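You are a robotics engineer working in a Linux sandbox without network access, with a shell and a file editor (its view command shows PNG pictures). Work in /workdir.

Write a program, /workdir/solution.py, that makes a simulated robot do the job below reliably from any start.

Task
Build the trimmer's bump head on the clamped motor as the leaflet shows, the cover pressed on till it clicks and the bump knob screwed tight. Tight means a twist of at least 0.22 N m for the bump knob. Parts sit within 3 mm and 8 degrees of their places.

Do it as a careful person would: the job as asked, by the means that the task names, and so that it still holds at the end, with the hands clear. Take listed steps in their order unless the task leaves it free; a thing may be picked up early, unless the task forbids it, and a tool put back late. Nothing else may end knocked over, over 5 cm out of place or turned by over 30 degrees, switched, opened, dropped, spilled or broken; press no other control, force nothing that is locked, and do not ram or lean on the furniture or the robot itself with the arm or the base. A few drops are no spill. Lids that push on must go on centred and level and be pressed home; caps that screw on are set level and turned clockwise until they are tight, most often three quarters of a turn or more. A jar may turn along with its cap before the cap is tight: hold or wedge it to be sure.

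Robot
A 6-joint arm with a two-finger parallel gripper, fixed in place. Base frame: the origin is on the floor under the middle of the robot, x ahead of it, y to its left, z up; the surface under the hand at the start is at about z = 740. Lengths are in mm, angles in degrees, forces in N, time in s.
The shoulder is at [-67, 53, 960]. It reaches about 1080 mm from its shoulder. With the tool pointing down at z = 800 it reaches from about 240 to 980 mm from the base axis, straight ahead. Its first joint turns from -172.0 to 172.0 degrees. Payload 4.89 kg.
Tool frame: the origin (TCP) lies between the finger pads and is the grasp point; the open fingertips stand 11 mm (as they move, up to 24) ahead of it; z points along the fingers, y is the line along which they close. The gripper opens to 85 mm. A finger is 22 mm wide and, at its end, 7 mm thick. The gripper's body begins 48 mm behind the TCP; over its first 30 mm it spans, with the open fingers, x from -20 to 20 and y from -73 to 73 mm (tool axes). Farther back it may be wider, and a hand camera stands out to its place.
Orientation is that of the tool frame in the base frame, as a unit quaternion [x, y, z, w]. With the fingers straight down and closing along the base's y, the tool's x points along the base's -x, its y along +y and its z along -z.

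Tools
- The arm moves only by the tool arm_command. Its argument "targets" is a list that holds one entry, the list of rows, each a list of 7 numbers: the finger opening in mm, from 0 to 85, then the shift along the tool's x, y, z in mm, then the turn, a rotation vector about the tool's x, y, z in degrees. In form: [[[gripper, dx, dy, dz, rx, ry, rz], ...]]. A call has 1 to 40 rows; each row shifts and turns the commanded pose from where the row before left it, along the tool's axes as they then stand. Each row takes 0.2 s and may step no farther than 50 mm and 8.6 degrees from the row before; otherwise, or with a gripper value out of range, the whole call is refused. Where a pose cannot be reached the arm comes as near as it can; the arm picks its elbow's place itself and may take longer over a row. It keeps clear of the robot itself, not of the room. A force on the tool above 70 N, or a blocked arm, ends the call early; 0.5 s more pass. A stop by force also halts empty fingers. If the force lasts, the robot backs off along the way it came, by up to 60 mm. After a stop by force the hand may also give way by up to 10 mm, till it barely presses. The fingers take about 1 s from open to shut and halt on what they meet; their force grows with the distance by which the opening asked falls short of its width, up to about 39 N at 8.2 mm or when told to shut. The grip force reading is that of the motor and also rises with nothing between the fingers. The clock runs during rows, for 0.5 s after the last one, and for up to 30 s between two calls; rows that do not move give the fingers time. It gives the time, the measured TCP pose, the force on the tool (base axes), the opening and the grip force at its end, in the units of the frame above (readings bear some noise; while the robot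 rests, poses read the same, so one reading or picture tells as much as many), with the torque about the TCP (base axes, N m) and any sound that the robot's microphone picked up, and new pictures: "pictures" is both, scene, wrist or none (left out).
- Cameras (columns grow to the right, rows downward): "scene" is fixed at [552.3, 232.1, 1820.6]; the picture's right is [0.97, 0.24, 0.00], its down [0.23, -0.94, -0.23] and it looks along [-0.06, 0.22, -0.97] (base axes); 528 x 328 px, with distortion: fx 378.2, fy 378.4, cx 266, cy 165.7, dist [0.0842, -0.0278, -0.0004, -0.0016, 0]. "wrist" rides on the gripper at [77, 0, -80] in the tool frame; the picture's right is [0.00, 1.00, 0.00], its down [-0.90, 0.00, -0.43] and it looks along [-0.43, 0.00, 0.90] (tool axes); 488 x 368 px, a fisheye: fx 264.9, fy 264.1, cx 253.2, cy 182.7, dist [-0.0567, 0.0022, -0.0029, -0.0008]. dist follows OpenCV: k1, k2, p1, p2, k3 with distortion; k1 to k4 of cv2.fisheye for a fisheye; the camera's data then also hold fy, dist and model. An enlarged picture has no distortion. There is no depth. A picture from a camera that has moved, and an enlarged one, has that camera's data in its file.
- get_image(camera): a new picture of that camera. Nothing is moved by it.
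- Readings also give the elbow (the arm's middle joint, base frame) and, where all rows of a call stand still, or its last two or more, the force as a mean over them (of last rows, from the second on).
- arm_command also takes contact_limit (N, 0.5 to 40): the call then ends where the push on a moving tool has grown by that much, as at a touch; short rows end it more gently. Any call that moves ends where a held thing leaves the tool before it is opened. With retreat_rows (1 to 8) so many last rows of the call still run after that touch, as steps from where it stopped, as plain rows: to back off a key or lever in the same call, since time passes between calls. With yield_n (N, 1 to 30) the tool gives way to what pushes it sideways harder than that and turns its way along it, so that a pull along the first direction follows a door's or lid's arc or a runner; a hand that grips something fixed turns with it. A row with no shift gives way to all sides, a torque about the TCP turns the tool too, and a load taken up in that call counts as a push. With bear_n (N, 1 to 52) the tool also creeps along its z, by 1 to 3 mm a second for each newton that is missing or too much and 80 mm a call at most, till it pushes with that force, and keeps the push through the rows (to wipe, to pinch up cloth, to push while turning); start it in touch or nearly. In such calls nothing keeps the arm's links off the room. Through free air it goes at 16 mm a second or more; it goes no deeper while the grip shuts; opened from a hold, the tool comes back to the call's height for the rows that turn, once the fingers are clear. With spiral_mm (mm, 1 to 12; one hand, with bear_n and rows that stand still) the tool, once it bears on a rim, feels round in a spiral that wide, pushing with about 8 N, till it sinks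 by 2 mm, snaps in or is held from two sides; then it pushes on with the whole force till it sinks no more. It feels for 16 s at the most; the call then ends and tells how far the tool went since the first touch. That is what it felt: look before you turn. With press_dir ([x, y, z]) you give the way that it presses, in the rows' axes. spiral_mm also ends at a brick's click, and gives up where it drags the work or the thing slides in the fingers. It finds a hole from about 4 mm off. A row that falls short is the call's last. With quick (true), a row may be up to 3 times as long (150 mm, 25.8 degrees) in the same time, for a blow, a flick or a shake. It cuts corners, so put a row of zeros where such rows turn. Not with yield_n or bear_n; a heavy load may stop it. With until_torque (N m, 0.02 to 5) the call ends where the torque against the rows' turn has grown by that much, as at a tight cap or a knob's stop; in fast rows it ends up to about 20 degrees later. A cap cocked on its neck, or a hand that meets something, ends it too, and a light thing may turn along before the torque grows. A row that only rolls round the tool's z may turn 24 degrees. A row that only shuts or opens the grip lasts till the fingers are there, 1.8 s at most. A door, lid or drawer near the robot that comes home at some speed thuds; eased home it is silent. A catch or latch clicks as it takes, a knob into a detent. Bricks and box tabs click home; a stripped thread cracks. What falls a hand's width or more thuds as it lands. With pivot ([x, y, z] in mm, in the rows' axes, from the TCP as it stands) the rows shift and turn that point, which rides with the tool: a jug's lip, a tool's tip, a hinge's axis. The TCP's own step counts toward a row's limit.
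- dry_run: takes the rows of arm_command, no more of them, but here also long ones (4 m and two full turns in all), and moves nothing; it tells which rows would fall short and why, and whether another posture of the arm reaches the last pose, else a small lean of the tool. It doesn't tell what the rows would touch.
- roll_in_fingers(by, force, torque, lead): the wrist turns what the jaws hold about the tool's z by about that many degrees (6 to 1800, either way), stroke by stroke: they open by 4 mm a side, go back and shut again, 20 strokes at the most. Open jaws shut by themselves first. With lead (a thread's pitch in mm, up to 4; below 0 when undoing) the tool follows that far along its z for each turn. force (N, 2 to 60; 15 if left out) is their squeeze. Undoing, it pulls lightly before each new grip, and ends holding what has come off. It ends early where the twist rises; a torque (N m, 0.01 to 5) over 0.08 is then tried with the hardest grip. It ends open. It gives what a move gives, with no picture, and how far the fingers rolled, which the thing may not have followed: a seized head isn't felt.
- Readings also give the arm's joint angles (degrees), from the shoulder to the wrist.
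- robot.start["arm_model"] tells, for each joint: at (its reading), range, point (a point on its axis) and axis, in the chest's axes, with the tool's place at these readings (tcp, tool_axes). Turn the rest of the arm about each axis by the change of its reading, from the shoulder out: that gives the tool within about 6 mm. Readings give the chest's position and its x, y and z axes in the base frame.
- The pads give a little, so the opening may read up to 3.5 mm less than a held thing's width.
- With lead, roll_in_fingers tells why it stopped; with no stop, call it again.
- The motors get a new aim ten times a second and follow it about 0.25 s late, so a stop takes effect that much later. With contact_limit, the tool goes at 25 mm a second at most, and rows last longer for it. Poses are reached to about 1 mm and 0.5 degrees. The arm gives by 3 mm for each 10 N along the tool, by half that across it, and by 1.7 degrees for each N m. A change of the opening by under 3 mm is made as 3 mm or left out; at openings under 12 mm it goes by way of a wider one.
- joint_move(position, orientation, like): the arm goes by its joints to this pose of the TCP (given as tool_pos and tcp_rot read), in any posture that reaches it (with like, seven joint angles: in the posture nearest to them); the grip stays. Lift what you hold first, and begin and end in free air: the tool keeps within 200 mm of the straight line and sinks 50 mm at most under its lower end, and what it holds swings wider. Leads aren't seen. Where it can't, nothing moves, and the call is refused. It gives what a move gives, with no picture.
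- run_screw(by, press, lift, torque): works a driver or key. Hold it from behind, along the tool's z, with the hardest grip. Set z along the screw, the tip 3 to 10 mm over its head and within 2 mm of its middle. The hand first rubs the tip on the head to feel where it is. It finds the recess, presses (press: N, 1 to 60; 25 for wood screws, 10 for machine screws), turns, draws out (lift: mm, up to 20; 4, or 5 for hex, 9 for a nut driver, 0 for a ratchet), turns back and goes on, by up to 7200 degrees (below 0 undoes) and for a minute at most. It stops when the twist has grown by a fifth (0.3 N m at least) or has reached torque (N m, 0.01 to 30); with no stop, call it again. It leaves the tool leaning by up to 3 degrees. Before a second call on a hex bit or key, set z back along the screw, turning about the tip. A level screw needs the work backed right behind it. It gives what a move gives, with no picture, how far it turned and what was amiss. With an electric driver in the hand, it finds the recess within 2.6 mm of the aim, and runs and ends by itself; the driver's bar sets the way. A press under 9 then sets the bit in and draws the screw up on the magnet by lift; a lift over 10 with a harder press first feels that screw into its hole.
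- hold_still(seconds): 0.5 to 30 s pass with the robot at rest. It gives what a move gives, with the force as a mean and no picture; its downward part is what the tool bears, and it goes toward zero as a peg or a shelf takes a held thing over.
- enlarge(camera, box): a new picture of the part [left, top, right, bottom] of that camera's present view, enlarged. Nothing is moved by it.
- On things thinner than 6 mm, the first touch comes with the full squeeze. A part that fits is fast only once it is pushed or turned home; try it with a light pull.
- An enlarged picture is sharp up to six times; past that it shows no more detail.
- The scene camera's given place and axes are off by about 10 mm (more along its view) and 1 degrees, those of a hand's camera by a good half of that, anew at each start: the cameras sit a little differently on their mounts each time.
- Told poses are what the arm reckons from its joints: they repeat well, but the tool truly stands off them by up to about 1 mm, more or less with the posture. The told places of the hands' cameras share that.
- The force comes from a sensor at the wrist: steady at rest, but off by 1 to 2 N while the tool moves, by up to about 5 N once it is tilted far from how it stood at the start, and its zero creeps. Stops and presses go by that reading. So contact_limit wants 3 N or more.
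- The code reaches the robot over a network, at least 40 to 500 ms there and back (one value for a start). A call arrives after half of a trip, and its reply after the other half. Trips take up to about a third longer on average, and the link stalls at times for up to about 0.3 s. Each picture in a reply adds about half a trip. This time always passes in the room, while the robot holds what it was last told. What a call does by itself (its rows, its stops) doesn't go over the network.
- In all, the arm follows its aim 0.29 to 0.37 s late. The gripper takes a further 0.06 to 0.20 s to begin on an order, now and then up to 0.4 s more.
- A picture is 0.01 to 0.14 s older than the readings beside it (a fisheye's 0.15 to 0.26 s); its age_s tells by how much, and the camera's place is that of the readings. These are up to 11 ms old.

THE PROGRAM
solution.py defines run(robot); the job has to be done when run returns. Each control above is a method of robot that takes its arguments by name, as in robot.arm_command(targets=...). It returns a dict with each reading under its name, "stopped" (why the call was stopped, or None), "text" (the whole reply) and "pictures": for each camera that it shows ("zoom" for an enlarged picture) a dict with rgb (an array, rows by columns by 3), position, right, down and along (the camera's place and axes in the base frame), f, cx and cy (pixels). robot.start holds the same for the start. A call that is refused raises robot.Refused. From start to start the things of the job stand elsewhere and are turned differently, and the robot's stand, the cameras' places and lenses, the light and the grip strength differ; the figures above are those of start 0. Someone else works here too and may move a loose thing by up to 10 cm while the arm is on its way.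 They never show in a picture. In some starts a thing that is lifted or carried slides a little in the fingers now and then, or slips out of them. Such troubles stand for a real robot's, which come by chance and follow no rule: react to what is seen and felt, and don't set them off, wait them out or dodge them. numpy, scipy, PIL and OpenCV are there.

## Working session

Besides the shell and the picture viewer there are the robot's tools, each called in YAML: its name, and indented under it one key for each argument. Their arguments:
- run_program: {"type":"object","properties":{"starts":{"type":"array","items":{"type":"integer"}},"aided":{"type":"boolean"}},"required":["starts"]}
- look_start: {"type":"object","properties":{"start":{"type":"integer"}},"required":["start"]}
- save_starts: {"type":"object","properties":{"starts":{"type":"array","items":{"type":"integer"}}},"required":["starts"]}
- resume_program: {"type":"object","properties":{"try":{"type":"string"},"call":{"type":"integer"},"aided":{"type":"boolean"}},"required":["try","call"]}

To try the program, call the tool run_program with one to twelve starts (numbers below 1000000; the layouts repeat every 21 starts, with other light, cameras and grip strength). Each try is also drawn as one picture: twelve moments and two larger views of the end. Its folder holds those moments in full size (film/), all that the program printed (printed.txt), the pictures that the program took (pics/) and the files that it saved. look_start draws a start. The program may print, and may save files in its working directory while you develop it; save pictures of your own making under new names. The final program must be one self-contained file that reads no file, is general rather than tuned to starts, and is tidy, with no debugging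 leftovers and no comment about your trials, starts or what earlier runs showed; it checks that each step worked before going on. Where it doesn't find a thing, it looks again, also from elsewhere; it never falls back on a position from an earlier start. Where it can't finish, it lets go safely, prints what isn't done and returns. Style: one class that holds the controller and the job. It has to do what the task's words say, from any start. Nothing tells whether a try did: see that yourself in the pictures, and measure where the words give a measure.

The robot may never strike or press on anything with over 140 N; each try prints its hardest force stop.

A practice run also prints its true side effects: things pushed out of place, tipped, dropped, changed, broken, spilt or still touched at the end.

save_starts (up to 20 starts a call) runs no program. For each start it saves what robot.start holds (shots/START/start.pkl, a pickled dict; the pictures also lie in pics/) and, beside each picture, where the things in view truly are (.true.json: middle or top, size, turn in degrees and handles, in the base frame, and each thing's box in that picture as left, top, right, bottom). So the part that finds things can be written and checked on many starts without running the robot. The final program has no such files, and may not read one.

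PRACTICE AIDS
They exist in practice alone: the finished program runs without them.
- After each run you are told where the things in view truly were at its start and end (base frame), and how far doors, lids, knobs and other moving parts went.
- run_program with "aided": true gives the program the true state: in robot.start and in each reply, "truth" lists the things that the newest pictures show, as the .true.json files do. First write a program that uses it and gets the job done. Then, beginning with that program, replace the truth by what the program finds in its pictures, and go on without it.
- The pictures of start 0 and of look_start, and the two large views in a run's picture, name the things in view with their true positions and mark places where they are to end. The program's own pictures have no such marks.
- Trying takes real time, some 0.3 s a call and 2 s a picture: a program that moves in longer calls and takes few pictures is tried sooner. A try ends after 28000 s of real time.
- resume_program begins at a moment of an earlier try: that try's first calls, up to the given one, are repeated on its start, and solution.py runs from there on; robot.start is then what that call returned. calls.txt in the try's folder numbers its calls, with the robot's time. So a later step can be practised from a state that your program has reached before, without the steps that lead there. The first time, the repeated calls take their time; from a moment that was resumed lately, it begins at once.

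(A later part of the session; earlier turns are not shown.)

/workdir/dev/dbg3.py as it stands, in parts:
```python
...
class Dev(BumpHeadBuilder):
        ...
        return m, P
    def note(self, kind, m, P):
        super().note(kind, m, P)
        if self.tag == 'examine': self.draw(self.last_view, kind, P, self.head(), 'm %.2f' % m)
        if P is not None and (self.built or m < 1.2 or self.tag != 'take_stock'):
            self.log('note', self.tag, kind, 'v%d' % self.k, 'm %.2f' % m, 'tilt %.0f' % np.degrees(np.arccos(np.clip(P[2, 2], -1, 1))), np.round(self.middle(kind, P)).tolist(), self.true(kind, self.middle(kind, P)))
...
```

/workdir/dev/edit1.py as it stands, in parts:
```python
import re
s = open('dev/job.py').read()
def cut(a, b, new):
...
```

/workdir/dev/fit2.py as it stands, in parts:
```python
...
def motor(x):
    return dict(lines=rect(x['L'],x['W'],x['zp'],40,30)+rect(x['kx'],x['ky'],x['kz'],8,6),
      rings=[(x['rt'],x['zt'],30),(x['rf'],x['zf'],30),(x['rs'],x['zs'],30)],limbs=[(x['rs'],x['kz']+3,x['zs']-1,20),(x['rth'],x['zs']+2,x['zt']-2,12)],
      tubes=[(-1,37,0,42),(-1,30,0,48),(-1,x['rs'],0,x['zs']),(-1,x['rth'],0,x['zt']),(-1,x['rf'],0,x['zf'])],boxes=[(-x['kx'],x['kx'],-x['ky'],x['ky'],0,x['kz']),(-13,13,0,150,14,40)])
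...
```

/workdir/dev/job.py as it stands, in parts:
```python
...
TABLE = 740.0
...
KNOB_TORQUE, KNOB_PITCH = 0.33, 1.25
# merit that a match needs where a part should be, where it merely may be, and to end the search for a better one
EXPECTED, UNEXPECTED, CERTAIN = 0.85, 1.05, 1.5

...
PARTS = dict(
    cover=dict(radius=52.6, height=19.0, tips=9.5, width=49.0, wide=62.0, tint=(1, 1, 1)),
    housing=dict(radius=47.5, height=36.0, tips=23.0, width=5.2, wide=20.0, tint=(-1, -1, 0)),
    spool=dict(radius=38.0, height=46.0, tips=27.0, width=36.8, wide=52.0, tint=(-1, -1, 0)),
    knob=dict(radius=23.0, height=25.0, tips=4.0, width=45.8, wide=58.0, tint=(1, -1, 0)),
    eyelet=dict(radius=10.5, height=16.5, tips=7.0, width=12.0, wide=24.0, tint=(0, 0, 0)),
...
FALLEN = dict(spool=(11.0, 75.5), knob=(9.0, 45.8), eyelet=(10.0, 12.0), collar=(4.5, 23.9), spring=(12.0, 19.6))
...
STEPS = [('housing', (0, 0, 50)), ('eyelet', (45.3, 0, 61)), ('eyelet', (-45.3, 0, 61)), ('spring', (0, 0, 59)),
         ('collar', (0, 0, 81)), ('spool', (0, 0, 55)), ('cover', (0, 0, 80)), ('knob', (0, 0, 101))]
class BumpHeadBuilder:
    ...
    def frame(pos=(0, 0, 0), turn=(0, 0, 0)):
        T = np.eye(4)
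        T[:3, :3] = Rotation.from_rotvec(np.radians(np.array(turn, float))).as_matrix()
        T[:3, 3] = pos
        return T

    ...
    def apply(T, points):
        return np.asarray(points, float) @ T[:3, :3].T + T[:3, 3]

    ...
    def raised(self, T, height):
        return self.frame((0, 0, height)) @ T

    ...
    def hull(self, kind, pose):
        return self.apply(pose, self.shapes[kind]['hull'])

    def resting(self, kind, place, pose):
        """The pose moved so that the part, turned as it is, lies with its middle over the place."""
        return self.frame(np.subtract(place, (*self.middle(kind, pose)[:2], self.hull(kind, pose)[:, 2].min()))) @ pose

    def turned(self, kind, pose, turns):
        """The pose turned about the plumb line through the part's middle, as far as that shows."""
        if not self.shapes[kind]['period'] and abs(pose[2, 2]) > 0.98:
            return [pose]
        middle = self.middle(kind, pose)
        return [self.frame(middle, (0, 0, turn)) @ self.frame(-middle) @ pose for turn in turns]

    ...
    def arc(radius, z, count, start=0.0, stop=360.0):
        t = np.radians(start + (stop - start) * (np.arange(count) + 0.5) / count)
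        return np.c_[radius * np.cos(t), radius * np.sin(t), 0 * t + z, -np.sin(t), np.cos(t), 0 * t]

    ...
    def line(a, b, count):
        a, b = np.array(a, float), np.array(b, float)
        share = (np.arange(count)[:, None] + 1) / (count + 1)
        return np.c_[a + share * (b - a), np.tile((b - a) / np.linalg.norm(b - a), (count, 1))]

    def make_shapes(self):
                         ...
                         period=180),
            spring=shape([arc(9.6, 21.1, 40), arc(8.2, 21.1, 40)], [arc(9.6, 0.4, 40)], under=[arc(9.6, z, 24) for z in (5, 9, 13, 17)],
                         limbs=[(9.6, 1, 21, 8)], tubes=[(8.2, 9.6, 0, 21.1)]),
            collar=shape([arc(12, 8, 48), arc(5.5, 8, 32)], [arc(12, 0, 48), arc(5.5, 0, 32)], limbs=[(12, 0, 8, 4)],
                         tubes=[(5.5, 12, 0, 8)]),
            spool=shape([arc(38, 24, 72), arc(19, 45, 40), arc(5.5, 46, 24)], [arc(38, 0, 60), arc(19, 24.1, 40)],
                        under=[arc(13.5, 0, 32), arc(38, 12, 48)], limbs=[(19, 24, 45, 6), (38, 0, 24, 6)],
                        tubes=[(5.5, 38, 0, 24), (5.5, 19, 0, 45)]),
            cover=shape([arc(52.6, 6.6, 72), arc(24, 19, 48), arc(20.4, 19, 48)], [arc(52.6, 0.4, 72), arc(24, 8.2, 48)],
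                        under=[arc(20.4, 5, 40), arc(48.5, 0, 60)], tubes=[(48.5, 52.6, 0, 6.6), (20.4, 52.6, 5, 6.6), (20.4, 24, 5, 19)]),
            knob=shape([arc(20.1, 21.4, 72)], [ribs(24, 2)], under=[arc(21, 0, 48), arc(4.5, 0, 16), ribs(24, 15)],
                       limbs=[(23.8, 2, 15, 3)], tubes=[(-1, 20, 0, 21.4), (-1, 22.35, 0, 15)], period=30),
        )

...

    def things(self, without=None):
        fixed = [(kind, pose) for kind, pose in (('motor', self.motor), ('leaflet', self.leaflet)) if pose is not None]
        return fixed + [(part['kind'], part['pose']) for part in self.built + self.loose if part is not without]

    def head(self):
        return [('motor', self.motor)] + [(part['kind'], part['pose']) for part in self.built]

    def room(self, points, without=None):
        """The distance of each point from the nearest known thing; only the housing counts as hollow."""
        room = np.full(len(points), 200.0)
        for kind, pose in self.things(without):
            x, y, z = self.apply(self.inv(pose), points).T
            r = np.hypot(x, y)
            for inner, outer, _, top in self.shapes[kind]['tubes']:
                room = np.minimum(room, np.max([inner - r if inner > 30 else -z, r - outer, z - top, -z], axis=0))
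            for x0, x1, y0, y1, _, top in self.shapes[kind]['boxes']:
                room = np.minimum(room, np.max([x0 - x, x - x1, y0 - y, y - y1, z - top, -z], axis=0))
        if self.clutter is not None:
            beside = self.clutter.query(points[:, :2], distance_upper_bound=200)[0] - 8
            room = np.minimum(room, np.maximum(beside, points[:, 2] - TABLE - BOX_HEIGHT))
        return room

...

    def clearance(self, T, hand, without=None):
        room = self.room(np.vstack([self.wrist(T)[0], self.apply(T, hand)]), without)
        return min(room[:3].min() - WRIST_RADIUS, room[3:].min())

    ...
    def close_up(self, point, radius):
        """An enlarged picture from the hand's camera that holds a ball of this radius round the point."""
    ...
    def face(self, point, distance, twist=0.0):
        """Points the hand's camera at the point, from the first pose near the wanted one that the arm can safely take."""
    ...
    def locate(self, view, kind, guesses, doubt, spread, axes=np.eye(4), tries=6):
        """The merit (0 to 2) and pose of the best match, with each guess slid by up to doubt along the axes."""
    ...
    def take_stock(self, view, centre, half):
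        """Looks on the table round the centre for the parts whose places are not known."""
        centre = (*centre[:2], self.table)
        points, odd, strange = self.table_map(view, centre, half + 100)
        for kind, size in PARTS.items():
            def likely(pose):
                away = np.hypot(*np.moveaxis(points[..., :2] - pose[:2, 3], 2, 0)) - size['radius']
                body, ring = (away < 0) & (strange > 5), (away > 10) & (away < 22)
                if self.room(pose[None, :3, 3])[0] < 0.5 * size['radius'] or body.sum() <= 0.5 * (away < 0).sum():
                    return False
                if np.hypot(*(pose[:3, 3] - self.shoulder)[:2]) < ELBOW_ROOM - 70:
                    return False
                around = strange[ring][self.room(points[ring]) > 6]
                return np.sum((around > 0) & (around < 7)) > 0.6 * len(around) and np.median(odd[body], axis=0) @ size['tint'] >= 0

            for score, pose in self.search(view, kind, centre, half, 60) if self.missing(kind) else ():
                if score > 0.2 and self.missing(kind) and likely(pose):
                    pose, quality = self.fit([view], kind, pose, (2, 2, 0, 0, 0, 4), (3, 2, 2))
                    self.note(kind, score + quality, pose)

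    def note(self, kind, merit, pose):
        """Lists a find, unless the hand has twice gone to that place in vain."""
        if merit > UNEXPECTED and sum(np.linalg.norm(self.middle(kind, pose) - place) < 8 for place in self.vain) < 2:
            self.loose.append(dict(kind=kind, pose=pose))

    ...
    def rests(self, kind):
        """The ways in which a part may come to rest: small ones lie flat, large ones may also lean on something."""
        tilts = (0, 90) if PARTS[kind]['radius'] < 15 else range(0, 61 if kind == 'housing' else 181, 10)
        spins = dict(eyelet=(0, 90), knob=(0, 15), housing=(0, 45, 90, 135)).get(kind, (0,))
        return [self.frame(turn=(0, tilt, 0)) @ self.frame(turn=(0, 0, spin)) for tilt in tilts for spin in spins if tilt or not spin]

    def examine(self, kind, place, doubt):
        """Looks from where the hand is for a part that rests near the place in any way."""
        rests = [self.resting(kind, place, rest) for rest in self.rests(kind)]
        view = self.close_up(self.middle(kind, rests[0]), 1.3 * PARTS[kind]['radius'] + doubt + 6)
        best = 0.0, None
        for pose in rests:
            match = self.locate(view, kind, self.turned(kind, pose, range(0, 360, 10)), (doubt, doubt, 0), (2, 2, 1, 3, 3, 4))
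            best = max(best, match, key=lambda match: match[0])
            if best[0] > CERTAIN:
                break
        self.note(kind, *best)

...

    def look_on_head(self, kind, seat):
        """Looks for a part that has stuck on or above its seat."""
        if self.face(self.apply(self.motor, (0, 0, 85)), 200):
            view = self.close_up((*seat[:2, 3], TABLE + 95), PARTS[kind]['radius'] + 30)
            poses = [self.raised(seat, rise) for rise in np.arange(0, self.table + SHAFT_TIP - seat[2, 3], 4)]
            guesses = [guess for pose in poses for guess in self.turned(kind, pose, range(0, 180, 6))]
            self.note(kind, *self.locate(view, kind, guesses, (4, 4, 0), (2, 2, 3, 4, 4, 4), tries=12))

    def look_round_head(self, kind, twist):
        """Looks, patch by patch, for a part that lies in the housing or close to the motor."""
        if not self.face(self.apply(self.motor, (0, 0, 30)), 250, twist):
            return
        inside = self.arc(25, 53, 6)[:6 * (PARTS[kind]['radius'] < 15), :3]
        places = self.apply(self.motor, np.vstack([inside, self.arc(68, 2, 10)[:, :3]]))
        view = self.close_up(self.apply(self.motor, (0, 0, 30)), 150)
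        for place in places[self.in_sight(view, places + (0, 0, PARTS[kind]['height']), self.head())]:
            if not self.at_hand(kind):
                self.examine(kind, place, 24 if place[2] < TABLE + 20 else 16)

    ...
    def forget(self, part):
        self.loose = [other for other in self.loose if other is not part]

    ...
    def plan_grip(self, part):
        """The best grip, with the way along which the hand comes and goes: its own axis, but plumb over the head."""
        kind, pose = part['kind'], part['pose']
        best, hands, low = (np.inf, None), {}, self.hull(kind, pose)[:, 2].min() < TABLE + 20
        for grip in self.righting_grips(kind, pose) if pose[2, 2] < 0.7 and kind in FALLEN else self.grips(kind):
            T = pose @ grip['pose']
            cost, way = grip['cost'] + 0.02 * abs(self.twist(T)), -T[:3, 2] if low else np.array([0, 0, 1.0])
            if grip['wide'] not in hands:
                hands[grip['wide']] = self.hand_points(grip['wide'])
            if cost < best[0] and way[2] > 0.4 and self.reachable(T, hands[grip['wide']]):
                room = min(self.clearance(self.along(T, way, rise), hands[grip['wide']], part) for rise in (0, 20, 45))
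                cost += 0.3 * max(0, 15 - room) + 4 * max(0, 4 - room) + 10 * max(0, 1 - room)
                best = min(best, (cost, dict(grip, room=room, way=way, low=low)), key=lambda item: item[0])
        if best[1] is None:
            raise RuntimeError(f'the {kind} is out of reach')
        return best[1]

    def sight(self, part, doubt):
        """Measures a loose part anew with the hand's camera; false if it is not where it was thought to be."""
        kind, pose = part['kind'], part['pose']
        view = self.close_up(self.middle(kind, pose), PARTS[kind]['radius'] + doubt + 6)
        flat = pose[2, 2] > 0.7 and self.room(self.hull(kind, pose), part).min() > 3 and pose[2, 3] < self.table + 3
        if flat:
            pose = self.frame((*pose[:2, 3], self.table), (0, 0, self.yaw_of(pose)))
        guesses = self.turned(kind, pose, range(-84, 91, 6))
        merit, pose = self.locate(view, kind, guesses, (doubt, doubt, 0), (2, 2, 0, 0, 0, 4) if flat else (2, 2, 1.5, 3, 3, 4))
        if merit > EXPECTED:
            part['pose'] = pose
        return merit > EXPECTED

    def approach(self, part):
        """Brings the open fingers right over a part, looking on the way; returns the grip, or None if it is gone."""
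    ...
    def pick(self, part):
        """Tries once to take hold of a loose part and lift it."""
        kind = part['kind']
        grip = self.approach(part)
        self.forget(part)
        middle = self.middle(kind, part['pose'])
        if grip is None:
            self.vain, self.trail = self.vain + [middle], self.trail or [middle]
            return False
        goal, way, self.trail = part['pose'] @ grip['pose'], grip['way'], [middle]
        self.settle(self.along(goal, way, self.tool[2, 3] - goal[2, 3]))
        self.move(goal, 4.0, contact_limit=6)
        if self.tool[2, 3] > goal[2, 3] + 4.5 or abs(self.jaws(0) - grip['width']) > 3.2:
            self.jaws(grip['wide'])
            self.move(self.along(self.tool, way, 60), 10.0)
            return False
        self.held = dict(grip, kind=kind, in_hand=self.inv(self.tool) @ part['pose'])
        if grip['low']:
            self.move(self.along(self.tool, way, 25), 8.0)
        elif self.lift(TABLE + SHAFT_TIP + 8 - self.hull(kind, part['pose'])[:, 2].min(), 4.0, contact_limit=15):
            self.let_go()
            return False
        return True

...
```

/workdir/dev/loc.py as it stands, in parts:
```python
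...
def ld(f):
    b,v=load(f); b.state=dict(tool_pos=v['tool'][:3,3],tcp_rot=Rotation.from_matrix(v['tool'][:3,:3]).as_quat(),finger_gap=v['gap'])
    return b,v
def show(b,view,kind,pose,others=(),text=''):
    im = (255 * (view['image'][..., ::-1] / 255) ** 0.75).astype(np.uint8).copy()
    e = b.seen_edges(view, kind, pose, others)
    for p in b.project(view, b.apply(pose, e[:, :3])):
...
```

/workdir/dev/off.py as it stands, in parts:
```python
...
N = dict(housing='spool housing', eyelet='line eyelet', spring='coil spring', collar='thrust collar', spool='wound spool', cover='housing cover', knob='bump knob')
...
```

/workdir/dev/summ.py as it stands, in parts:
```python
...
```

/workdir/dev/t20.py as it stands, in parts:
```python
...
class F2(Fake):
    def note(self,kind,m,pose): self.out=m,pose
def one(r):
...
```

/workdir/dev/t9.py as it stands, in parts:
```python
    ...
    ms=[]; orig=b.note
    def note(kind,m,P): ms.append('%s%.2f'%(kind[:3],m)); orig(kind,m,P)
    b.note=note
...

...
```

```bash
cd /workdir; python3 - <<'E'
s=open('dev/job.py').read()
def rep(a,b,n=1):
    global s
    assert s.count(a)==n,(a,s.count(a))
    s=s.replace(a,b)
rep("EXPECTED, UNEXPECTED, CERTAIN = 0.85, 1.05, 1.5","EXPECTED, UNEXPECTED, CERTAIN = 0.75, 0.95, 1.5")
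# no `without`
rep('''    def things(self, without=None):
        fixed = [(kind, pose) for kind, pose in (('motor', self.motor), ('leaflet', self.leaflet)) if pose is not None]
        return fixed + [(part['kind'], part['pose']) for part in self.built + self.loose if part is not without]
''','''    def things(self):
        fixed = [(kind, pose) for kind, pose in (('motor', self.motor), ('leaflet', self.leaflet)) if pose is not None]
        return fixed + [(part['kind'], part['pose']) for part in self.built + self.loose]
''')
rep("def room(self, points, without=None):","def room(self, points):")
rep("self.things(without)","self.things()")
rep("def clearance(self, T, hand, without=None):","def clearance(self, T, hand):")
rep("self.apply(T, hand)]), without)","self.apply(T, hand)]))")
rep("hands[grip['wide']], part) for rise","hands[grip['wide']]) for rise")
rep("self.room(self.hull(kind, pose), part).min()","self.room(self.hull(kind, pose)).min()")
# cover
rep('''[arc(52.6, 0.4, 72), arc(24, 8.2, 48)],
                        under=[arc(20.4, 5, 40), arc(48.5, 0, 60)], tubes=''','''[arc(52.6, 0.4, 72), arc(24, 8.2, 48)],
                        tubes=''')
rep('''        tilts = (0, 90) if PARTS[kind]['radius'] < 15 else range(0, 61 if kind == 'housing' else 181, 10)''',
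    '''        tilts = (0, 90) if PARTS[kind]['radius'] < 15 else range(0, 181 if kind in FALLEN else 71, 10)''')
# vain
rep('''        """Lists a find, unless the hand has twice gone to that place in vain."""
        if merit > UNEXPECTED and sum(np.linalg.norm(self.middle(kind, pose) - place) < 8 for place in self.vain) < 2:
''','''        """Lists a find; it has to be the clearer, the more often the hand has gone to that place in vain."""
        if merit and merit > UNEXPECTED + 0.15 * sum(np.linalg.norm(self.middle(kind, pose) - place) < 10 for place in self.vain):
''')
rep("self.note(kind, score + quality, pose)","self.note(kind, 0.9 * (score + quality), pose)")
# examine
rep('''    def examine(self, kind, place, doubt):
        """Looks from where the hand is for a part that rests near the place in any way."""
        rests = [self.resting(kind, place, rest) for rest in self.rests(kind)]
        view = self.close_up(self.middle(kind, rests[0]), 1.3 * PARTS[kind]['radius'] + doubt + 6)
        best = 0.0, None
        for pose in rests:
            match = self.locate(view, kind, self.turned(kind, pose, range(0, 360, 10)), (doubt, doubt, 0), (2, 2, 1, 3, 3, 4))
''','''    def examine(self, kind, place, doubt, heights=()):
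        """Looks from where the hand is for a part that rests near the place, or has its middle at one of these heights."""
        size, best = PARTS[kind], (0.0, None)
        middle = (*place[:2], np.mean(heights) if len(heights) else place[2] + size['height'] / 2)
        view = self.close_up(middle, 1.3 * size['radius'] + doubt + 6 + 2 * len(heights))
        for rest in self.rests(kind):
            pose = self.resting(kind, place, rest)
            poses = [self.raised(pose, height - self.middle(kind, pose)[2]) for height in heights] or [pose]
            guesses = [guess for pose in poses for guess in self.turned(kind, pose, range(0, 360, 10))]
            match = self.locate(view, kind, guesses, (doubt, doubt, 0), (2, 2, 1 + len(heights) / 2, 3, 3, 4), tries=5 + len(poses))
''')
a=s.index("    def look_on_head("); b=s.index("    def look_round_head(")
s=s[:a]+'''    def look_on_head(self, kind, seat):
        """Looks for a part that has stuck on or above its seat."""
        middle = self.middle(kind, seat)
        if self.face(middle + (0, 0, 12), 220):
            self.examine(kind, middle, 5 if PARTS[kind]['radius'] < 15 else 40, middle[2] + np.arange(-8, 41, 8))

'''+s[b:]
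# plan_grip
rep('''        """The best grip, with the way along which the hand comes and goes: its own axis, but plumb over the head."""''',
    '''        """The best grip, with the way along which the hand comes: its own axis, but over the head the part's or the plumb line."""''')
rep("-T[:3, 2] if low else np.array([0, 0, 1.0])","-T[:3, 2] if low else plumb")
rep('''self.hull(kind, pose)[:, 2].min() < TABLE + 20
''','''self.hull(kind, pose)[:, 2].min() < TABLE + 20
        plumb = pose[:3, 2] if pose[2, 2] > 0.7 else np.array([0, 0, 1.0])
''')
rep('''        if best[1] is None:
            raise RuntimeError(f'the {kind} is out of reach')''','''        if best[1] is None or best[1]['room'] < -3:
            raise InterruptedError('there is no way to take hold of it')''')
rep('''        kind = part['kind']
        grip = self.approach(part)
        self.forget(part)
        middle = self.middle(kind, part['pose'])
        if grip is None:
            self.vain, self.trail = self.vain + [middle], self.trail or [middle]
            return False
        goal, way, self.trail = part['pose'] @ grip['pose'], grip['way'], [middle]
''','''        kind = part['kind']
        self.forget(part)
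        self.vain.append(self.middle(kind, part['pose']))
        self.trail = self.trail or self.vain[-1:]
        grip = self.approach(part)
        if grip is None:
            return False
        goal, way = part['pose'] @ grip['pose'], grip['way']
''')
rep('''        self.held = dict(grip, kind=kind, in_hand=self.inv(self.tool) @ part['pose'])
''','''        self.held = dict(grip, kind=kind, in_hand=self.inv(self.tool) @ part['pose'])
        self.trail = [self.vain.pop()]
''')
open('dev/job.py','w').write(s)
E
export OMP_NUM_THREADS=1 OPENBLAS_NUM_THREADS=1; cat dev/off.py | head -40; cat > dev/t25.py <<'E'
from t20 import *
todo=[('63',203,'spool'),('63',221,'spool'),('64',213,'spool'),('64',221,'spool'),('69',268,'cover'),('71',123,'cover'),('71',138,'knob'),('72',77,'cover'),('63',119,'collar'),('64',60,'spring'),('65',28,'housing'),('69',133,'spool'),('70',148,'spool'),('70',72,'eyelet'),('69',91,'spring'),('66',102,'cover')]
def one(a):
    cv2.setNumThreads(1)
    n,i,kind=a
    b,v=ld('runs/019_start%s/view_%03d.pkl'%(n,i)); b.__class__=F2; b.v=v
    place=[p for k,p in STEPS if k==kind][0]
    t0=time.time(); b.look_on_head(kind,b.motor@b.frame(place)); m,pose=b.out
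    ts=[t for t in v['truth'] if t['name']==N[kind]]
    if pose is None: return a,0
    t=min(ts,key=lambda t:np.linalg.norm(t['centre']-b.middle(kind,pose))) if ts else None
    cv2.imwrite('v/ex/%s_%d.jpg'%(n,i),show(b,v,kind,pose,b.head(),'%s:%d %.2f'%(n,i,m)))
    return a,'m %.2f tilt %.0f'%(m,np.degrees(np.arccos(pose[2,2].clip(-1,1)))),t and (t['tilt'],np.round(t['centre']-b.middle(kind,pose),1)),'%.0fs'%(time.time()-t0)
with Pool(2) as P:
    for r in P.imap(one,todo,1): print(*r,flush=True)
E
timeout 570 python3 dev/t25.py
```

```text
import sys, pickle, glob, time
sys.path.insert(0, 'dev')
from job import *
import job
N = dict(housing='spool housing', eyelet='line eyelet', spring='coil spring', collar='thrust collar', spool='wound spool', cover='housing cover', knob='bump knob')
class R: pass
def load(path):
    d = pickle.load(open(path, 'rb'))
    n = int(path.split('start')[1].split('/')[0]) % 21
    r = R(); r.start = pickle.load(open(f'shots/{n if n < 20 else 0}/start.pkl', 'rb')); b = BumpHeadBuilder(r)
    b.mounts = d['mounts']; b.motor = d['motor']; b.leaflet = d['leaflet']; b.loose = d['loose']; b.built = d['built']; b.held = d['held']; b.table = d.get('table', 740.0)
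    d['image'] = cv2.GaussianBlur(d['rgb'].astype(np.float32), (0, 0), 0.7)
    return b, d
def truth(d):
    return [(k, t) for t in d['truth'] for k in N if N[k] == t['name']]
def overviews():
    for p in sorted(glob.glob('runs/01[56]_start*')):
        b, v = load(p + '/view_001.pkl')
        d2 = pickle.load(open(p + '/view_002.pkl', 'rb'))
        b.motor = d2['motor']; v['truth'] = d2['truth']
        b.find_leaflet(v)
        yield p[-2:], b, v
('63', 203, 'spool') m 1.39 tilt 10 (10, array([ 2.1, -0.2,  0.8])) 53s
('63', 221, 'spool') m 1.61 tilt 0 (0, array([ 1.9, -1.5,  1.5])) 1s
('64', 213, 'spool') m 1.16 tilt 20 (21, array([-4.2, -2.9,  6.9])) 54s
('64', 221, 'spool') m 1.44 tilt 21 (21, array([-1.1,  0.3,  0.5])) 59s
('69', 268, 'cover') m 1.82 tilt 5 (5, array([ 1.1, -0.7,  0.9])) 0s
('71', 123, 'cover') m 1.85 tilt 38 (39, array([-0.6, -1.4,  1.3])) 13s
('71', 138, 'knob') m 1.47 tilt 40 (91, array([ 63.6, -37.8,   1.4])) 94s
('72', 77, 'cover') m 1.90 tilt 14 (14, array([0.6, 0.9, 0.4])) 5s
('63', 119, 'collar') m 1.06 tilt 1 (0, array([  1.3,  57.9, -63.6])) 2s
('64', 60, 'spring') m 0.78 tilt 4 (90, array([-154.8, -295.4,  -51.8])) 2s
('65', 28, 'housing') m 0.80 tilt 50 (180, array([-189.8, -165.8, -832.4])) 124s
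('69', 133, 'spool') m 1.02 tilt 125 (0, array([204.3, 221. , -59.1])) 53s
('70', 148, 'spool') m 1.05 tilt 179 (131, array([ 332.7, -218.2,  -55.3])) 52s
('70', 72, 'eyelet') 0
('69', 91, 'spring') m 0.79 tilt 3 (90, array([-12.3, -23. ,   3.2])) 2s
('66', 102, 'cover') m 1.04 tilt 50 (75, array([-97.2,  45. , -60.2])) 21s
```

```bash
cd /workdir; python3 - <<'E'
s=open('dev/job.py').read()
def rep(a,b,n=1):
    global s
    assert s.count(a)==n,(a,s.count(a))
    s=s.replace(a,b)
rep('''# merit that a match needs where a part should be, where it merely may be, and to end the search for a better one
EXPECTED, UNEXPECTED, CERTAIN = 0.75, 0.95, 1.5''','''# the merit that a match needs: where the part should be, where it may be, anywhere on the table, among the edges
# of the head, and to end the search for a better one
EXPECTED, NEARBY, ANYWHERE, ON_HEAD, CERTAIN = 0.75, 0.95, 1.05, 1.25, 1.5''')
rep("self.note(kind, 0.9 * (score + quality), pose)","self.note(kind, score + quality, pose, ANYWHERE)")
rep("def note(self, kind, merit, pose):","def note(self, kind, merit, pose, needed):")
rep("if merit and merit > UNEXPECTED + 0.15","if merit and merit > needed + 0.15")
rep("        self.note(kind, *best)","        self.note(kind, *best, ON_HEAD if len(heights) else NEARBY)")
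open('dev/job.py','w').write(s)
s=open('dev/dbg3.py').read()
rep("def note(self, kind, m, P):\n        super().note(kind, m, P)","def note(self, kind, m, P, needed):\n        super().note(kind, m, P, needed)")
rep("if P is not None and (self.built or m < 1.2 or self.tag != 'take_stock'):","if P is not None and m > needed - 0.2 and (self.built or m < 1.2 or self.tag != 'take_stock'):")
open('dev/dbg3.py','w').write(s)
s=open('dev/t20.py').read()
rep("def note(self,kind,m,pose):","def note(self,kind,m,pose,*a):")
open('dev/t20.py','w').write(s)
s=open('dev/t9.py').read()
rep("def note(kind,m,P): ms.append('%s%.2f'%(kind[:3],m)); orig(kind,m,P)","def note(kind,m,P,n): ms.append('%s%.2f'%(kind[:3],m)); orig(kind,m,P,n)")
open('dev/t9.py','w').write(s)
E
grep -n "UNEXPECTED" dev/job.py; python3 -m pyflakes dev/job.py 2>&1 | head; cp dev/job.py dev/job_v5.py; cat dev/job.py dev/dbg3.py > solution.py; python3 -c "import ast;ast.parse(open('solution.py').read())"; df -h /workdir | tail -1; du -sh runs
```

```text
python3.13: No module named pyflakes
/dev/vda        252G  7.1G   75G   9% /
5.6G	runs
```

run_program:
  starts: [73,74,75,76,77,78,79,80,81,82]
  aided: true

```text
start 73: the program ran to its end; ended at 723 s after 377 calls; force stops 0; side effects: none; picture: runs/020_start73/film.png
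truly, at the start (base frame, mm): spool housing middle [385.0, 431.0, 758.0], turned -166.0 degrees; line eyelet middle [449.0, 698.0, 748.0], turned -56.0 degrees; line eyelet middle [698.0, 582.0, 748.0], turned 66.0 degrees; coil spring middle [434.0, 616.0, 751.0], turned 156.0 degrees; thrust collar middle [563.0, 638.0, 744.0], turned -127.0 degrees; wound spool middle [677.0, 431.0, 763.0], turned 125.0 degrees; housing cover middle [302.0, 712.0, 749.0], turned 72.0 degrees; bump knob middle [778.0, 260.0, 753.0], turned -44.0 degrees
truly, at the end (base frame, mm): housing cover middle [513.0, 513.0, 830.0], turned 47.0 degrees; bump knob middle [513.0, 513.0, 853.0], turned -24.0 degrees; leaflet middle [732.0, 790.0, 873.0], turned -57.0 degrees
built 8 calls 377

start 74: the program ran to its end; ended at 761 s after 411 calls; force stops 0; side effects: none; picture: runs/020_start74/film.png
truly, at the start (base frame, mm): spool housing middle [505.0, 637.0, 758.0], turned 172.0 degrees; line eyelet middle [756.0, 608.0, 748.0], turned -150.0 degrees; line eyelet middle [595.0, 414.0, 748.0], turned -41.0 degrees; coil spring middle [838.0, 237.0, 751.0], turned 122.0 degrees; thrust collar middle [592.0, 507.0, 744.0], turned 125.0 degrees; wound spool middle [818.0, 359.0, 763.0], turned -120.0 degrees; housing cover middle [414.0, 822.0, 749.0], turned -19.0 degrees; bump knob middle [766.0, 481.0, 753.0], turned 36.0 degrees
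truly, at the end (base frame, mm): spool housing middle [654.0, 584.0, 808.0], turned 134.0 degrees; housing cover middle [654.0, 584.0, 830.0], turned -33.0 degrees; bump knob middle [654.0, 583.0, 853.0], turned 38.0 degrees; leaflet middle [925.0, 747.0, 873.0], turned -31.0 degrees
Trouble with the cover: the part slipped out of the fingers.
built 8 calls 411

start 75: the program ran to its end; ended at 1187 s after 652 calls; force stops 0; side effects: none; picture: runs/020_start75/film.png
truly, at the start (base frame, mm): spool housing middle [375.0, 431.0, 758.0], turned -20.0 degrees; line eyelet middle [295.0, 743.0, 748.0], turned 32.0 degrees; line eyelet middle [319.0, 786.0, 748.0], turned 54.0 degrees; coil spring middle [374.0, 784.0, 751.0], turned -62.0 degrees; thrust collar middle [626.0, 618.0, 744.0], turned -152.0 degrees; wound spool middle [751.0, 500.0, 763.0], turned 178.0 degrees; housing cover middle [102.0, 853.0, 749.0], turned -46.0 degrees; bump knob middle [629.0, 683.0, 753.0], turned 51.0 degrees
truly, at the end (base frame, mm): housing cover middle [400.0, 626.0, 830.0], turned -77.0 degrees; bump knob middle [400.0, 625.0, 853.0], turned 57.0 degrees; leaflet middle [443.0, 948.0, 873.0], turned -5.0 degrees
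Trouble with the eyelet: the arm did not get where it was sent.
Trouble with the eyelet: the arm did not get where it was sent.
built 8 calls 652

start 76: the program ran to its end; ended at 707 s after 376 calls; force stops 0; side effects: none; picture: runs/020_start76/film.png
truly, at the start (base frame, mm): spool housing middle [470.0, 675.0, 758.0], turned -52.0 degrees; line eyelet middle [615.0, 612.0, 748.0], turned 33.0 degrees; line eyelet middle [705.0, 388.0, 748.0], turned -170.0 degrees; coil spring middle [577.0, 646.0, 751.0], turned 150.0 degrees; thrust collar middle [455.0, 471.0, 744.0], turned -43.0 degrees; wound spool middle [805.0, 224.0, 763.0], turned -28.0 degrees; housing cover middle [298.0, 571.0, 749.0], turned -3.0 degrees; bump knob middle [792.0, 411.0, 753.0], turned -89.0 degrees
truly, at the end (base frame, mm): housing cover middle [583.0, 512.0, 830.0], turned -30.0 degrees; bump knob middle [583.0, 513.0, 853.0], turned -82.0 degrees; leaflet middle [775.0, 785.0, 873.0], turned -55.0 degrees
built 8 calls 376

start 77: the program ran to its end; ended at 729 s after 398 calls; force stops 0; side effects: none; picture: runs/020_start77/film.png
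truly, at the start (base frame, mm): spool housing middle [502.0, 323.0, 758.0], turned 130.0 degrees; line eyelet middle [743.0, 316.0, 748.0], turned 100.0 degrees; line eyelet middle [650.0, 207.0, 748.0], turned -165.0 degrees; coil spring middle [873.0, 287.0, 751.0], turned -20.0 degrees; thrust collar middle [987.0, 297.0, 744.0], turned -156.0 degrees; wound spool middle [791.0, 179.0, 763.0], turned -40.0 degrees; housing cover middle [520.0, 522.0, 749.0], turned -107.0 degrees; bump knob middle [932.0, 126.0, 753.0], turned -16.0 degrees
truly, at the end (base frame, mm): housing cover middle [654.0, 372.0, 830.0], turned -121.0 degrees; bump knob middle [654.0, 371.0, 853.0], turned 21.0 degrees; leaflet middle [812.0, 618.0, 873.0], turned -54.0 degrees
built 8 calls 398

start 78: the program ran to its end; ended at 688 s after 338 calls; force stops 0; side effects: none; picture: runs/020_start78/film.png
truly, at the start (base frame, mm): spool housing middle [598.0, 722.0, 758.0], turned -49.0 degrees; line eyelet middle [709.0, 655.0, 748.0], turned -142.0 degrees; line eyelet middle [459.0, 490.0, 748.0], turned 123.0 degrees; coil spring middle [517.0, 555.0, 751.0], turned -57.0 degrees; thrust collar middle [667.0, 325.0, 744.0], turned -96.0 degrees; wound spool middle [833.0, 369.0, 763.0], turned -58.0 degrees; housing cover middle [382.0, 668.0, 749.0], turned -143.0 degrees; bump knob middle [804.0, 247.0, 753.0], turned 68.0 degrees
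truly, at the end (base frame, mm): spool housing middle [654.0, 513.0, 808.0], turned -44.0 degrees; line eyelet middle [621.0, 545.0, 810.0], turned 136.0 degrees; housing cover middle [654.0, 513.0, 830.0], turned -160.0 degrees; bump knob middle [654.0, 513.0, 853.0], turned 71.0 degrees; leaflet middle [864.0, 769.0, 873.0], turned -48.0 degrees
built 8 calls 338

start 79: the program ran to its end; ended at 1248 s after 674 calls; force stops 0; side effects: none; picture: runs/020_start79/film.png
truly, at the start (base frame, mm): spool housing middle [443.0, 485.0, 758.0], turned 147.0 degrees; line eyelet middle [409.0, 669.0, 748.0], turned 40.0 degrees; line eyelet middle [607.0, 387.0, 748.0], turned 66.0 degrees; coil spring middle [616.0, 326.0, 751.0], turned -29.0 degrees; thrust collar middle [913.0, 303.0, 744.0], turned 165.0 degrees; wound spool middle [824.0, 472.0, 763.0], turned 72.0 degrees; housing cover middle [490.0, 769.0, 749.0], turned -150.0 degrees; bump knob middle [849.0, 337.0, 753.0], turned 79.0 degrees
truly, at the end (base frame, mm): spool housing middle [690.0, 478.0, 808.0], turned 134.0 degrees; line eyelet middle [658.0, 511.0, 810.0], turned 135.0 degrees; housing cover middle [690.0, 478.0, 830.0], turned 125.0 degrees; bump knob middle [689.0, 477.0, 853.0], turned 73.0 degrees; leaflet middle [907.0, 736.0, 873.0], turned -63.0 degrees
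Trouble with the cover: the part slipped out of the fingers.
built 8 calls 674

start 80: the program ran to its end; ended at 776 s after 356 calls; force stops 0; side effects: none; picture: runs/020_start80/film.png
truly, at the start (base frame, mm): spool housing middle [477.0, 403.0, 758.0], turned 142.0 degrees; line eyelet middle [738.0, 480.0, 748.0], turned -120.0 degrees; line eyelet middle [523.0, 669.0, 748.0], turned -122.0 degrees; coil spring middle [569.0, 703.0, 751.0], turned -53.0 degrees; thrust collar middle [380.0, 548.0, 744.0], turned -4.0 degrees; wound spool middle [674.0, 408.0, 763.0], turned -174.0 degrees; housing cover middle [337.0, 794.0, 749.0], turned -153.0 degrees; bump knob middle [817.0, 363.0, 753.0], turned 130.0 degrees
truly, at the end (base frame, mm): housing cover middle [547.0, 548.0, 830.0], turned -177.0 degrees; bump knob middle [548.0, 548.0, 853.0], turned 133.0 degrees; leaflet middle [839.0, 694.0, 873.0], turned -38.0 degrees
built 8 calls 356

start 81: the program ran to its end; ended at 1191 s after 736 calls; force stops 0; side effects: none; picture: runs/020_start81/film.png
truly, at the start (base frame, mm): spool housing middle [477.0, 407.0, 758.0], turned 112.0 degrees; line eyelet middle [616.0, 556.0, 748.0], turned -79.0 degrees; line eyelet middle [555.0, 500.0, 748.0], turned -17.0 degrees; coil spring middle [567.0, 342.0, 751.0], turned -92.0 degrees; thrust collar middle [622.0, 642.0, 744.0], turned -65.0 degrees; wound spool middle [832.0, 360.0, 763.0], turned 29.0 degrees; housing cover middle [479.0, 699.0, 749.0], turned 87.0 degrees; bump knob middle [785.0, 484.0, 753.0], turned 136.0 degrees
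truly, at the end (base frame, mm): housing cover middle [654.0, 442.0, 830.0], turned 46.0 degrees; bump knob middle [654.0, 442.0, 853.0], turned 60.0 degrees; leaflet middle [927.0, 597.0, 873.0], turned -39.0 degrees
Trouble with the cover: the part slipped out of the fingers.
built 8 calls 736

start 82: the program ran to its end; ended at 792 s after 431 calls; force stops 0; side effects: none; picture: runs/020_start82/film.png
truly, at the start (base frame, mm): spool housing middle [362.0, 546.0, 758.0], turned -56.0 degrees; line eyelet middle [753.0, 580.0, 748.0], turned 126.0 degrees; line eyelet middle [518.0, 565.0, 748.0], turned -115.0 degrees; coil spring middle [775.0, 232.0, 751.0], turned 83.0 degrees; thrust collar middle [459.0, 515.0, 744.0], turned -143.0 degrees; wound spool middle [881.0, 404.0, 763.0], turned 81.0 degrees; housing cover middle [538.0, 785.0, 749.0], turned 63.0 degrees; bump knob middle [650.0, 349.0, 753.0], turned -113.0 degrees
truly, at the end (base frame, mm): housing cover middle [619.0, 477.0, 830.0], turned 37.0 degrees; bump knob middle [619.0, 477.0, 853.0], turned -143.0 degrees; leaflet middle [913.0, 628.0, 873.0], turned -40.0 degrees
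Trouble with the collar: the part slipped out of the fingers.
Trouble with the spool: the part slipped out of the fingers.
built 8 calls 431
```

```bash
cd /workdir; cat dev/seg.sh; python3 dev/summ.py 020 | cut -c1-220 | head -50; for n in 75 79 81; do echo == $n; grep -E " install " runs/020_start$n/log.txt | awk '{print $2,$4}' | tr '\n' ' '; echo; done
```

```text
#!/bin/bash
# seg.sh run start kind [lines]: the log from the drop of a kind on
sed -n "/DROP $3/,/RESULT $3/p" runs/$1_start$2/log.txt | sed 's/ *| z.*//; s/  */ /g; s/true-est/e/; s/moved/mv/; s/\.0\([],]\)/\1/g' | grep -v "> None$" | awk -v lim=${5:-0.8} '{ if ($3=="note") { for(i=1;i<=NF;i++) if($i=="m" && $(i+1)<lim) next } print }' | cut -d' ' -f3- | cut -c1-150 | head -${4:-30}
73 hou:0 eye:0 eye:0 spr:1 col:1 spo:1 cov:1 kno:1 r6 r6 r6 T:True 42 [0.31, 0.49, 0.56, 0.56, 0.62, 0.67]
      low sigh/eye/v32/0.03
74 hou:1 eye:0 SD eye:0 spr:0 col:0 spo:1 SLIP cov:1 kno:1 r6 r6 r6 T:True 22 [0.29, 0.47, 0.49, 0.52, 0.56, 0.7]
      low sigh/cov/v58/0.08
75 hou:1 eye:0 eye:12 spr:1 col:1 spo:1 cov:1 kno:1 r6 r6 r6 T:True 17 [0.29, 0.37, 0.38, 0.41, 0.45, 0.54]
      low sigh/eye/v27/0.20 sigh/eye/v72/0.10 sigh/eye/v129/0.45 sigh/eye/v148/0.91 sigh/eye/v149/0.69
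76 hou:1 eye:1 eye:0 spr:0 col:1 spo:1 cov:1 kno:1 r6 r6 r6 T:True 27 [0.42, 0.48, 0.49, 0.56, 0.58, 0.63]
      low meas/spo/v49/1.04
77 hou:1 eye:1 eye:1 spr:1 col:2 spo:1 cov:1 kno:1 r6 r6 r6 T:True 32 [0.28, 0.3, 0.34, 0.41, 0.44, 0.44]
      low
78 hou:0 eye:0 SD eye:0 spr:1 col:1 spo:1 cov:1 kno:1 r6 r6 r6 T:True 7 [0.0, 0.29, 0.33, 0.36, 0.36, 0.49]
      low meas/spo/v51/1.02 meas/spo/v51/1.02
79 hou:0 eye:1 eye:1 spr:0 col:1 spo:1 SLIP cov:1 kno:1 r6 r6 r6 T:False 52 [0.27, 0.29, 0.34, 0.36, 0.4, 0.43] r2 T:False 52 [0.22, 0.25, 0.27, 0.28, 0.33, 0.37] r2 T:False 52 [0.3, 0.3, 0.32, 0.4, 0.41, 0.43] r2 T:Fals
      low sigh/eye/v32/0.25 meas/spo/v53/0.99 meas/spo/v53/0.98
80 hou:1 eye:0 eye:1 spr:1 col:1 spo:1 cov:1 kno:1 r6 r6 r6 T:True 22 [0.32, 0.32, 0.45, 0.48, 0.5, 0.53]
      low meas/spr/v38/1.03 meas/spr/v39/1.04 sigh/col/v42/0.01 sigh/kno/v61/1.02 sigh/kno/v62/1.04 sigh/kno/v63/0.92 sigh/kno/v64/0.90 sigh/kno/v65/0.94 sigh/kno/v69/0.89 sigh/kno/v70/0.98
81 hou:0 eye:1 eye:1 spr:1 col:1 spo:1 SLIP cov:1 kno:1 r6 r6 r6 T:False 52 [0.13, 0.13, 0.13, 0.13, 0.14, 0.15] r2 T:False 52 [0.18, 0.18, 0.18, 0.19, 0.19, 0.2] r2 T:False 52 [0.22, 0.22, 0.22, 0.23, 0.23, 0.24] r2 T:F
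      low
82 hou:0 eye:1 eye:0 spr:1 SLIP col:0 SLIP spo:0 cov:1 kno:1 r6 r6 r6 T:True 17 [0.35, 0.39, 0.46, 0.57, 0.58, 0.75]
      low sigh/hou/v21/0.98 sigh/hou/v22/0.06 meas/eye/v33/1.03 sigh/spo/v54/0.94 sigh/spo/v55/1.03 sigh/kno/v69/0.98 sigh/kno/v70/0.72 sigh/kno/v74/0.97 sigh/kno/v75/0.97 sigh/kno/v76/1.01 sigh/kno/v77/1.01 sigh/kno/v78
== 75
#78 housing #107 eyelet #465 eyelet #496 spring #523 collar #546 spool #581 cover #651 knob 
== 79
#82 housing #109 eyelet #152 eyelet #179 spring #201 collar #236 spool #290 cover #673 knob 
== 81
#74 housing #97 eyelet #119 eyelet #147 spring #175 collar #204 spool #259 cover #735 knob 
```

```bash
cd /workdir; for n in 79 81; do echo == $n; sed -n '/install cover/,$p' runs/020_start$n/log.txt | sed 's/  */ /g; s/true-est/e/' | cut -c1-200 | grep -v "r 20\b" | head -42; done
```

```text
== 79
 516.6 #290 install cover -> None | z 929.7 gap 84.8
 522.8 #294 sight knob v64 m 1.51 moved [2.4, -1.6, 0.0] tilt 0 e [-0.8, -0.7, 0.5] tilt 0 yaw 79.0 | z 829.4 gap 58.0
 526.0 #296 sight knob v65 m 1.14 moved [-0.1, -0.2, 0.0] tilt 0 e [-0.7, -0.5, 0.5] tilt 0 yaw 79.0 | z 791.1 gap 58.0
 526.0 #297 sight knob v66 m 1.12 moved [0.0, -0.1, 0.0] tilt 0 e [-0.7, -0.5, 0.5] tilt 0 yaw 79.0 | z 791.1 gap 58.0
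 526.0 #298 sight knob v67 m 1.11 moved [-0.0, 0.0, 0.0] tilt 0 e [-0.7, -0.5, 0.5] tilt 0 yaw 79.0 | z 791.1 gap 58.0
 526.0 #299 sight knob v68 m 1.08 moved [-0.0, -0.0, 0.0] tilt 0 e [-0.7, -0.5, 0.5] tilt 0 yaw 79.0 | z 791.1 gap 58.0
 526.0 #300 sight knob v69 m 1.10 moved [0.0, -0.0, 0.0] tilt 0 e [-0.7, -0.5, 0.5] tilt 0 yaw 79.0 | z 791.1 gap 58.0
 544.0 #308 measure_held knob v70 m 1.48 moved [0.4, -0.7, -0.7] tilt 0 e [-0.6, -0.3, 1.0] tilt 0 yaw 90.0 | z 896.4 gap 46.4
 #310 ['stopped in row 16: touch'] [689.9, 478.3, 873.6] F [0.3, 0.3, 1.1] gap 46.4
 550.0 #311 measure_held knob v71 m 1.31 moved [0.2, 0.2, -0.2] tilt 0 e [-1.2, -0.9, 1.1] tilt 0 yaw 91.0 | z 873.6 gap 46.4
 550.0 #311 lowered knob True [0.2 -0.1 6.5 | 0.3 -0.0 -0.2] | z 873.6 gap 46.4
 #322 ['strokes: 6'] [689.3, 477.6, 867.2] F [0.0, 0.0, 0.7] gap 69.9
 #331 ['strokes: 6'] [689.0, 477.6, 864.0] F [0.2, 0.1, 0.6] gap 69.9
 #335 ['strokes: 6', 'stopped: the twist at the wrist rose to the torque asked for'] [689.1, 477.6, 865.5] F [-0.4, 0.0, 0.5] gap 69.5
 840.5 #406 tight False 52 [0.27, 0.29, 0.34, 0.36, 0.4, 0.43] | z 866.9 gap 59.6
 #408 ['strokes: 2', 'stopped: the twist at the wrist rose to the torque asked for'] [689.6, 478.1, 867.0] F [0.1, -0.1, 0.0] gap 69.9
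 950.8 #479 tight False 52 [0.22, 0.25, 0.27, 0.28, 0.33, 0.37] | z 866.6 gap 59.6
 #487 ['strokes: 2', 'stopped: the twist at the wrist rose to the torque asked for'] [690.0, 478.1, 867.2] F [-0.1, 0.1, 0.1] gap 69.9
1062.4 #554 tight False 52 [0.3, 0.3, 0.32, 0.4, 0.41, 0.43] | z 866.7 gap 59.6
 #562 ['strokes: 2', 'stopped: the twist at the wrist rose to the torque asked for'] [689.7, 477.9, 867.0] F [0.0, -0.1, 0.3] gap 69.5
1175.4 #630 tight False 52 [0.33, 0.34, 0.34, 0.38, 0.46, 0.54] | z 867.3 gap 59.6
 #635 ['strokes: 2', 'stopped: the twist at the wrist rose to the torque asked for'] [689.8, 477.9, 866.9] F [-0.2, -0.5, 0.6] gap 68.9
1240.2 #669 tight True 22 [0.31, 0.32, 0.36, 0.38, 0.38, 0.54] | z 867.5 gap 60.1
1242.4 #670 screw_knob -> True | z 917.5 gap 60.1
1245.3 #673 inspect knob v72 m 1.41 moved [-0.1, 0.2, -0.7] tilt 1 e [-0.9, -0.8, 0.3] tilt 0 yaw 73.0 | z 954.4 gap 84.8
1245.3 #673 install knob -> None | z 954.4 gap 84.8
== 81
 406.3 #259 install cover -> None | z 929.8 gap 85.1
 412.7 #263 sight knob v60 m 1.39 moved [-0.5, -0.1, 0.0] tilt 0 e [-0.1, -0.7, 1.1] tilt 0 yaw 136.0 | z 829.7 gap 57.9
 415.7 #265 sight knob v61 m 1.12 moved [-0.2, 0.0, 0.0] tilt 0 e [0.1, -0.7, 1.1] tilt 0 yaw 136.0 | z 789.8 gap 57.9
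 415.7 #266 sight knob v62 m 1.07 moved [0.1, -0.0, 0.0] tilt 0 e [0.0, -0.7, 1.1] tilt 0 yaw 136.0 | z 789.8 gap 57.9
 428.5 #273 measure_held knob v63 m 1.34 moved [0.7, 0.3, -0.7] tilt 0 e [0.2, -0.1, 0.6] tilt 0 yaw -150.0 | z 897.0 gap 46.7
 #281 ['stopped in row 15: touch'] [653.5, 441.4, 873.5] F [0.2, -0.5, 0.3] gap 46.7
 439.3 #282 measure_held knob v64 m 1.30 moved [0.3, 0.0, -0.1] tilt 0 e [-0.5, -0.3, 1.2] tilt 0 yaw -150.0 | z 873.5 gap 46.7
 439.3 #282 lowered knob True [-0.1 -0.2 6.9 | 0.0 0.4 -0.2] | z 873.5 gap 46.7
 #290 ['strokes: 6'] [653.7, 442.3, 870.2] F [-0.3, -0.2, -0.3] gap 70.1
 #299 ['strokes: 6'] [654.0, 442.3, 868.1] F [0.0, 0.6, 0.0] gap 70.1
 #304 ['strokes: 6', 'stopped: the twist at the wrist rose to the torque asked for'] [654.6, 442.1, 866.9] F [0.1, 0.5, -0.2] gap 70.1
 712.6 #373 tight False 52 [0.13, 0.13, 0.13, 0.13, 0.14, 0.15] | z 865.4 gap 60.5
 #376 ['strokes: 2', 'stopped: the twist at the wrist rose to the torque asked for'] [654.0, 442.2, 867.1] F [0.2, 0.1, -0.6] gap 68.8
 809.2 #447 tight False 52 [0.18, 0.18, 0.18, 0.19, 0.19, 0.2] | z 866.2 gap 60.5
 #455 ['strokes: 2', 'stopped: the twist at the wrist rose to the torque asked for'] [654.1, 442.2, 866.3] F [-0.2, -0.3, -0.4] gap 68.8
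 911.9 #526 tight False 52 [0.22, 0.22, 0.22, 0.23, 0.23, 0.24] | z 865.7 gap 59.5
 #529 ['strokes: 2', 'stopped: the twist at the wrist rose to the torque asked for'] [654.7, 442.3, 868.1] F [0.3, -0.3, -0.3] gap 68.5
1004.6 #596 tight False 52 [0.27, 0.28, 0.3, 0.3, 0.3, 0.31] | z 865.9 gap 60.8
 #604 ['strokes: 2', 'stopped: the twist at the wrist rose to the torque asked for'] [653.9, 442.2, 866.3] F [0.1, -0.6, -0.3] gap 69.6
1108.1 #675 tight False 52 [0.26, 0.27, 0.28, 0.29, 0.29, 0.32] | z 866.1 gap 60.0
 #683 ['strokes: 2', 'stopped: the twist at the wrist rose to the torque asked for'] [654.5, 442.3, 865.6] F [0.1, -0.3, -0.2] gap 68.5
1184.5 #731 tight True 37 [0.34, 0.34, 0.36, 0.37, 0.38, 0.42] | z 867.1 gap 60.5
1186.5 #732 screw_knob -> True | z 917.2 gap 60.5
1189.0 #735 inspect knob v65 m 1.43 moved [0.1, -0.0, -1.4] tilt 0 e [-0.4, -0.5, 1.5] tilt 0 yaw 60.0 | z 954.5 gap 85.1
1189.0 #735 install knob -> None | z 954.5 gap 85.1
```

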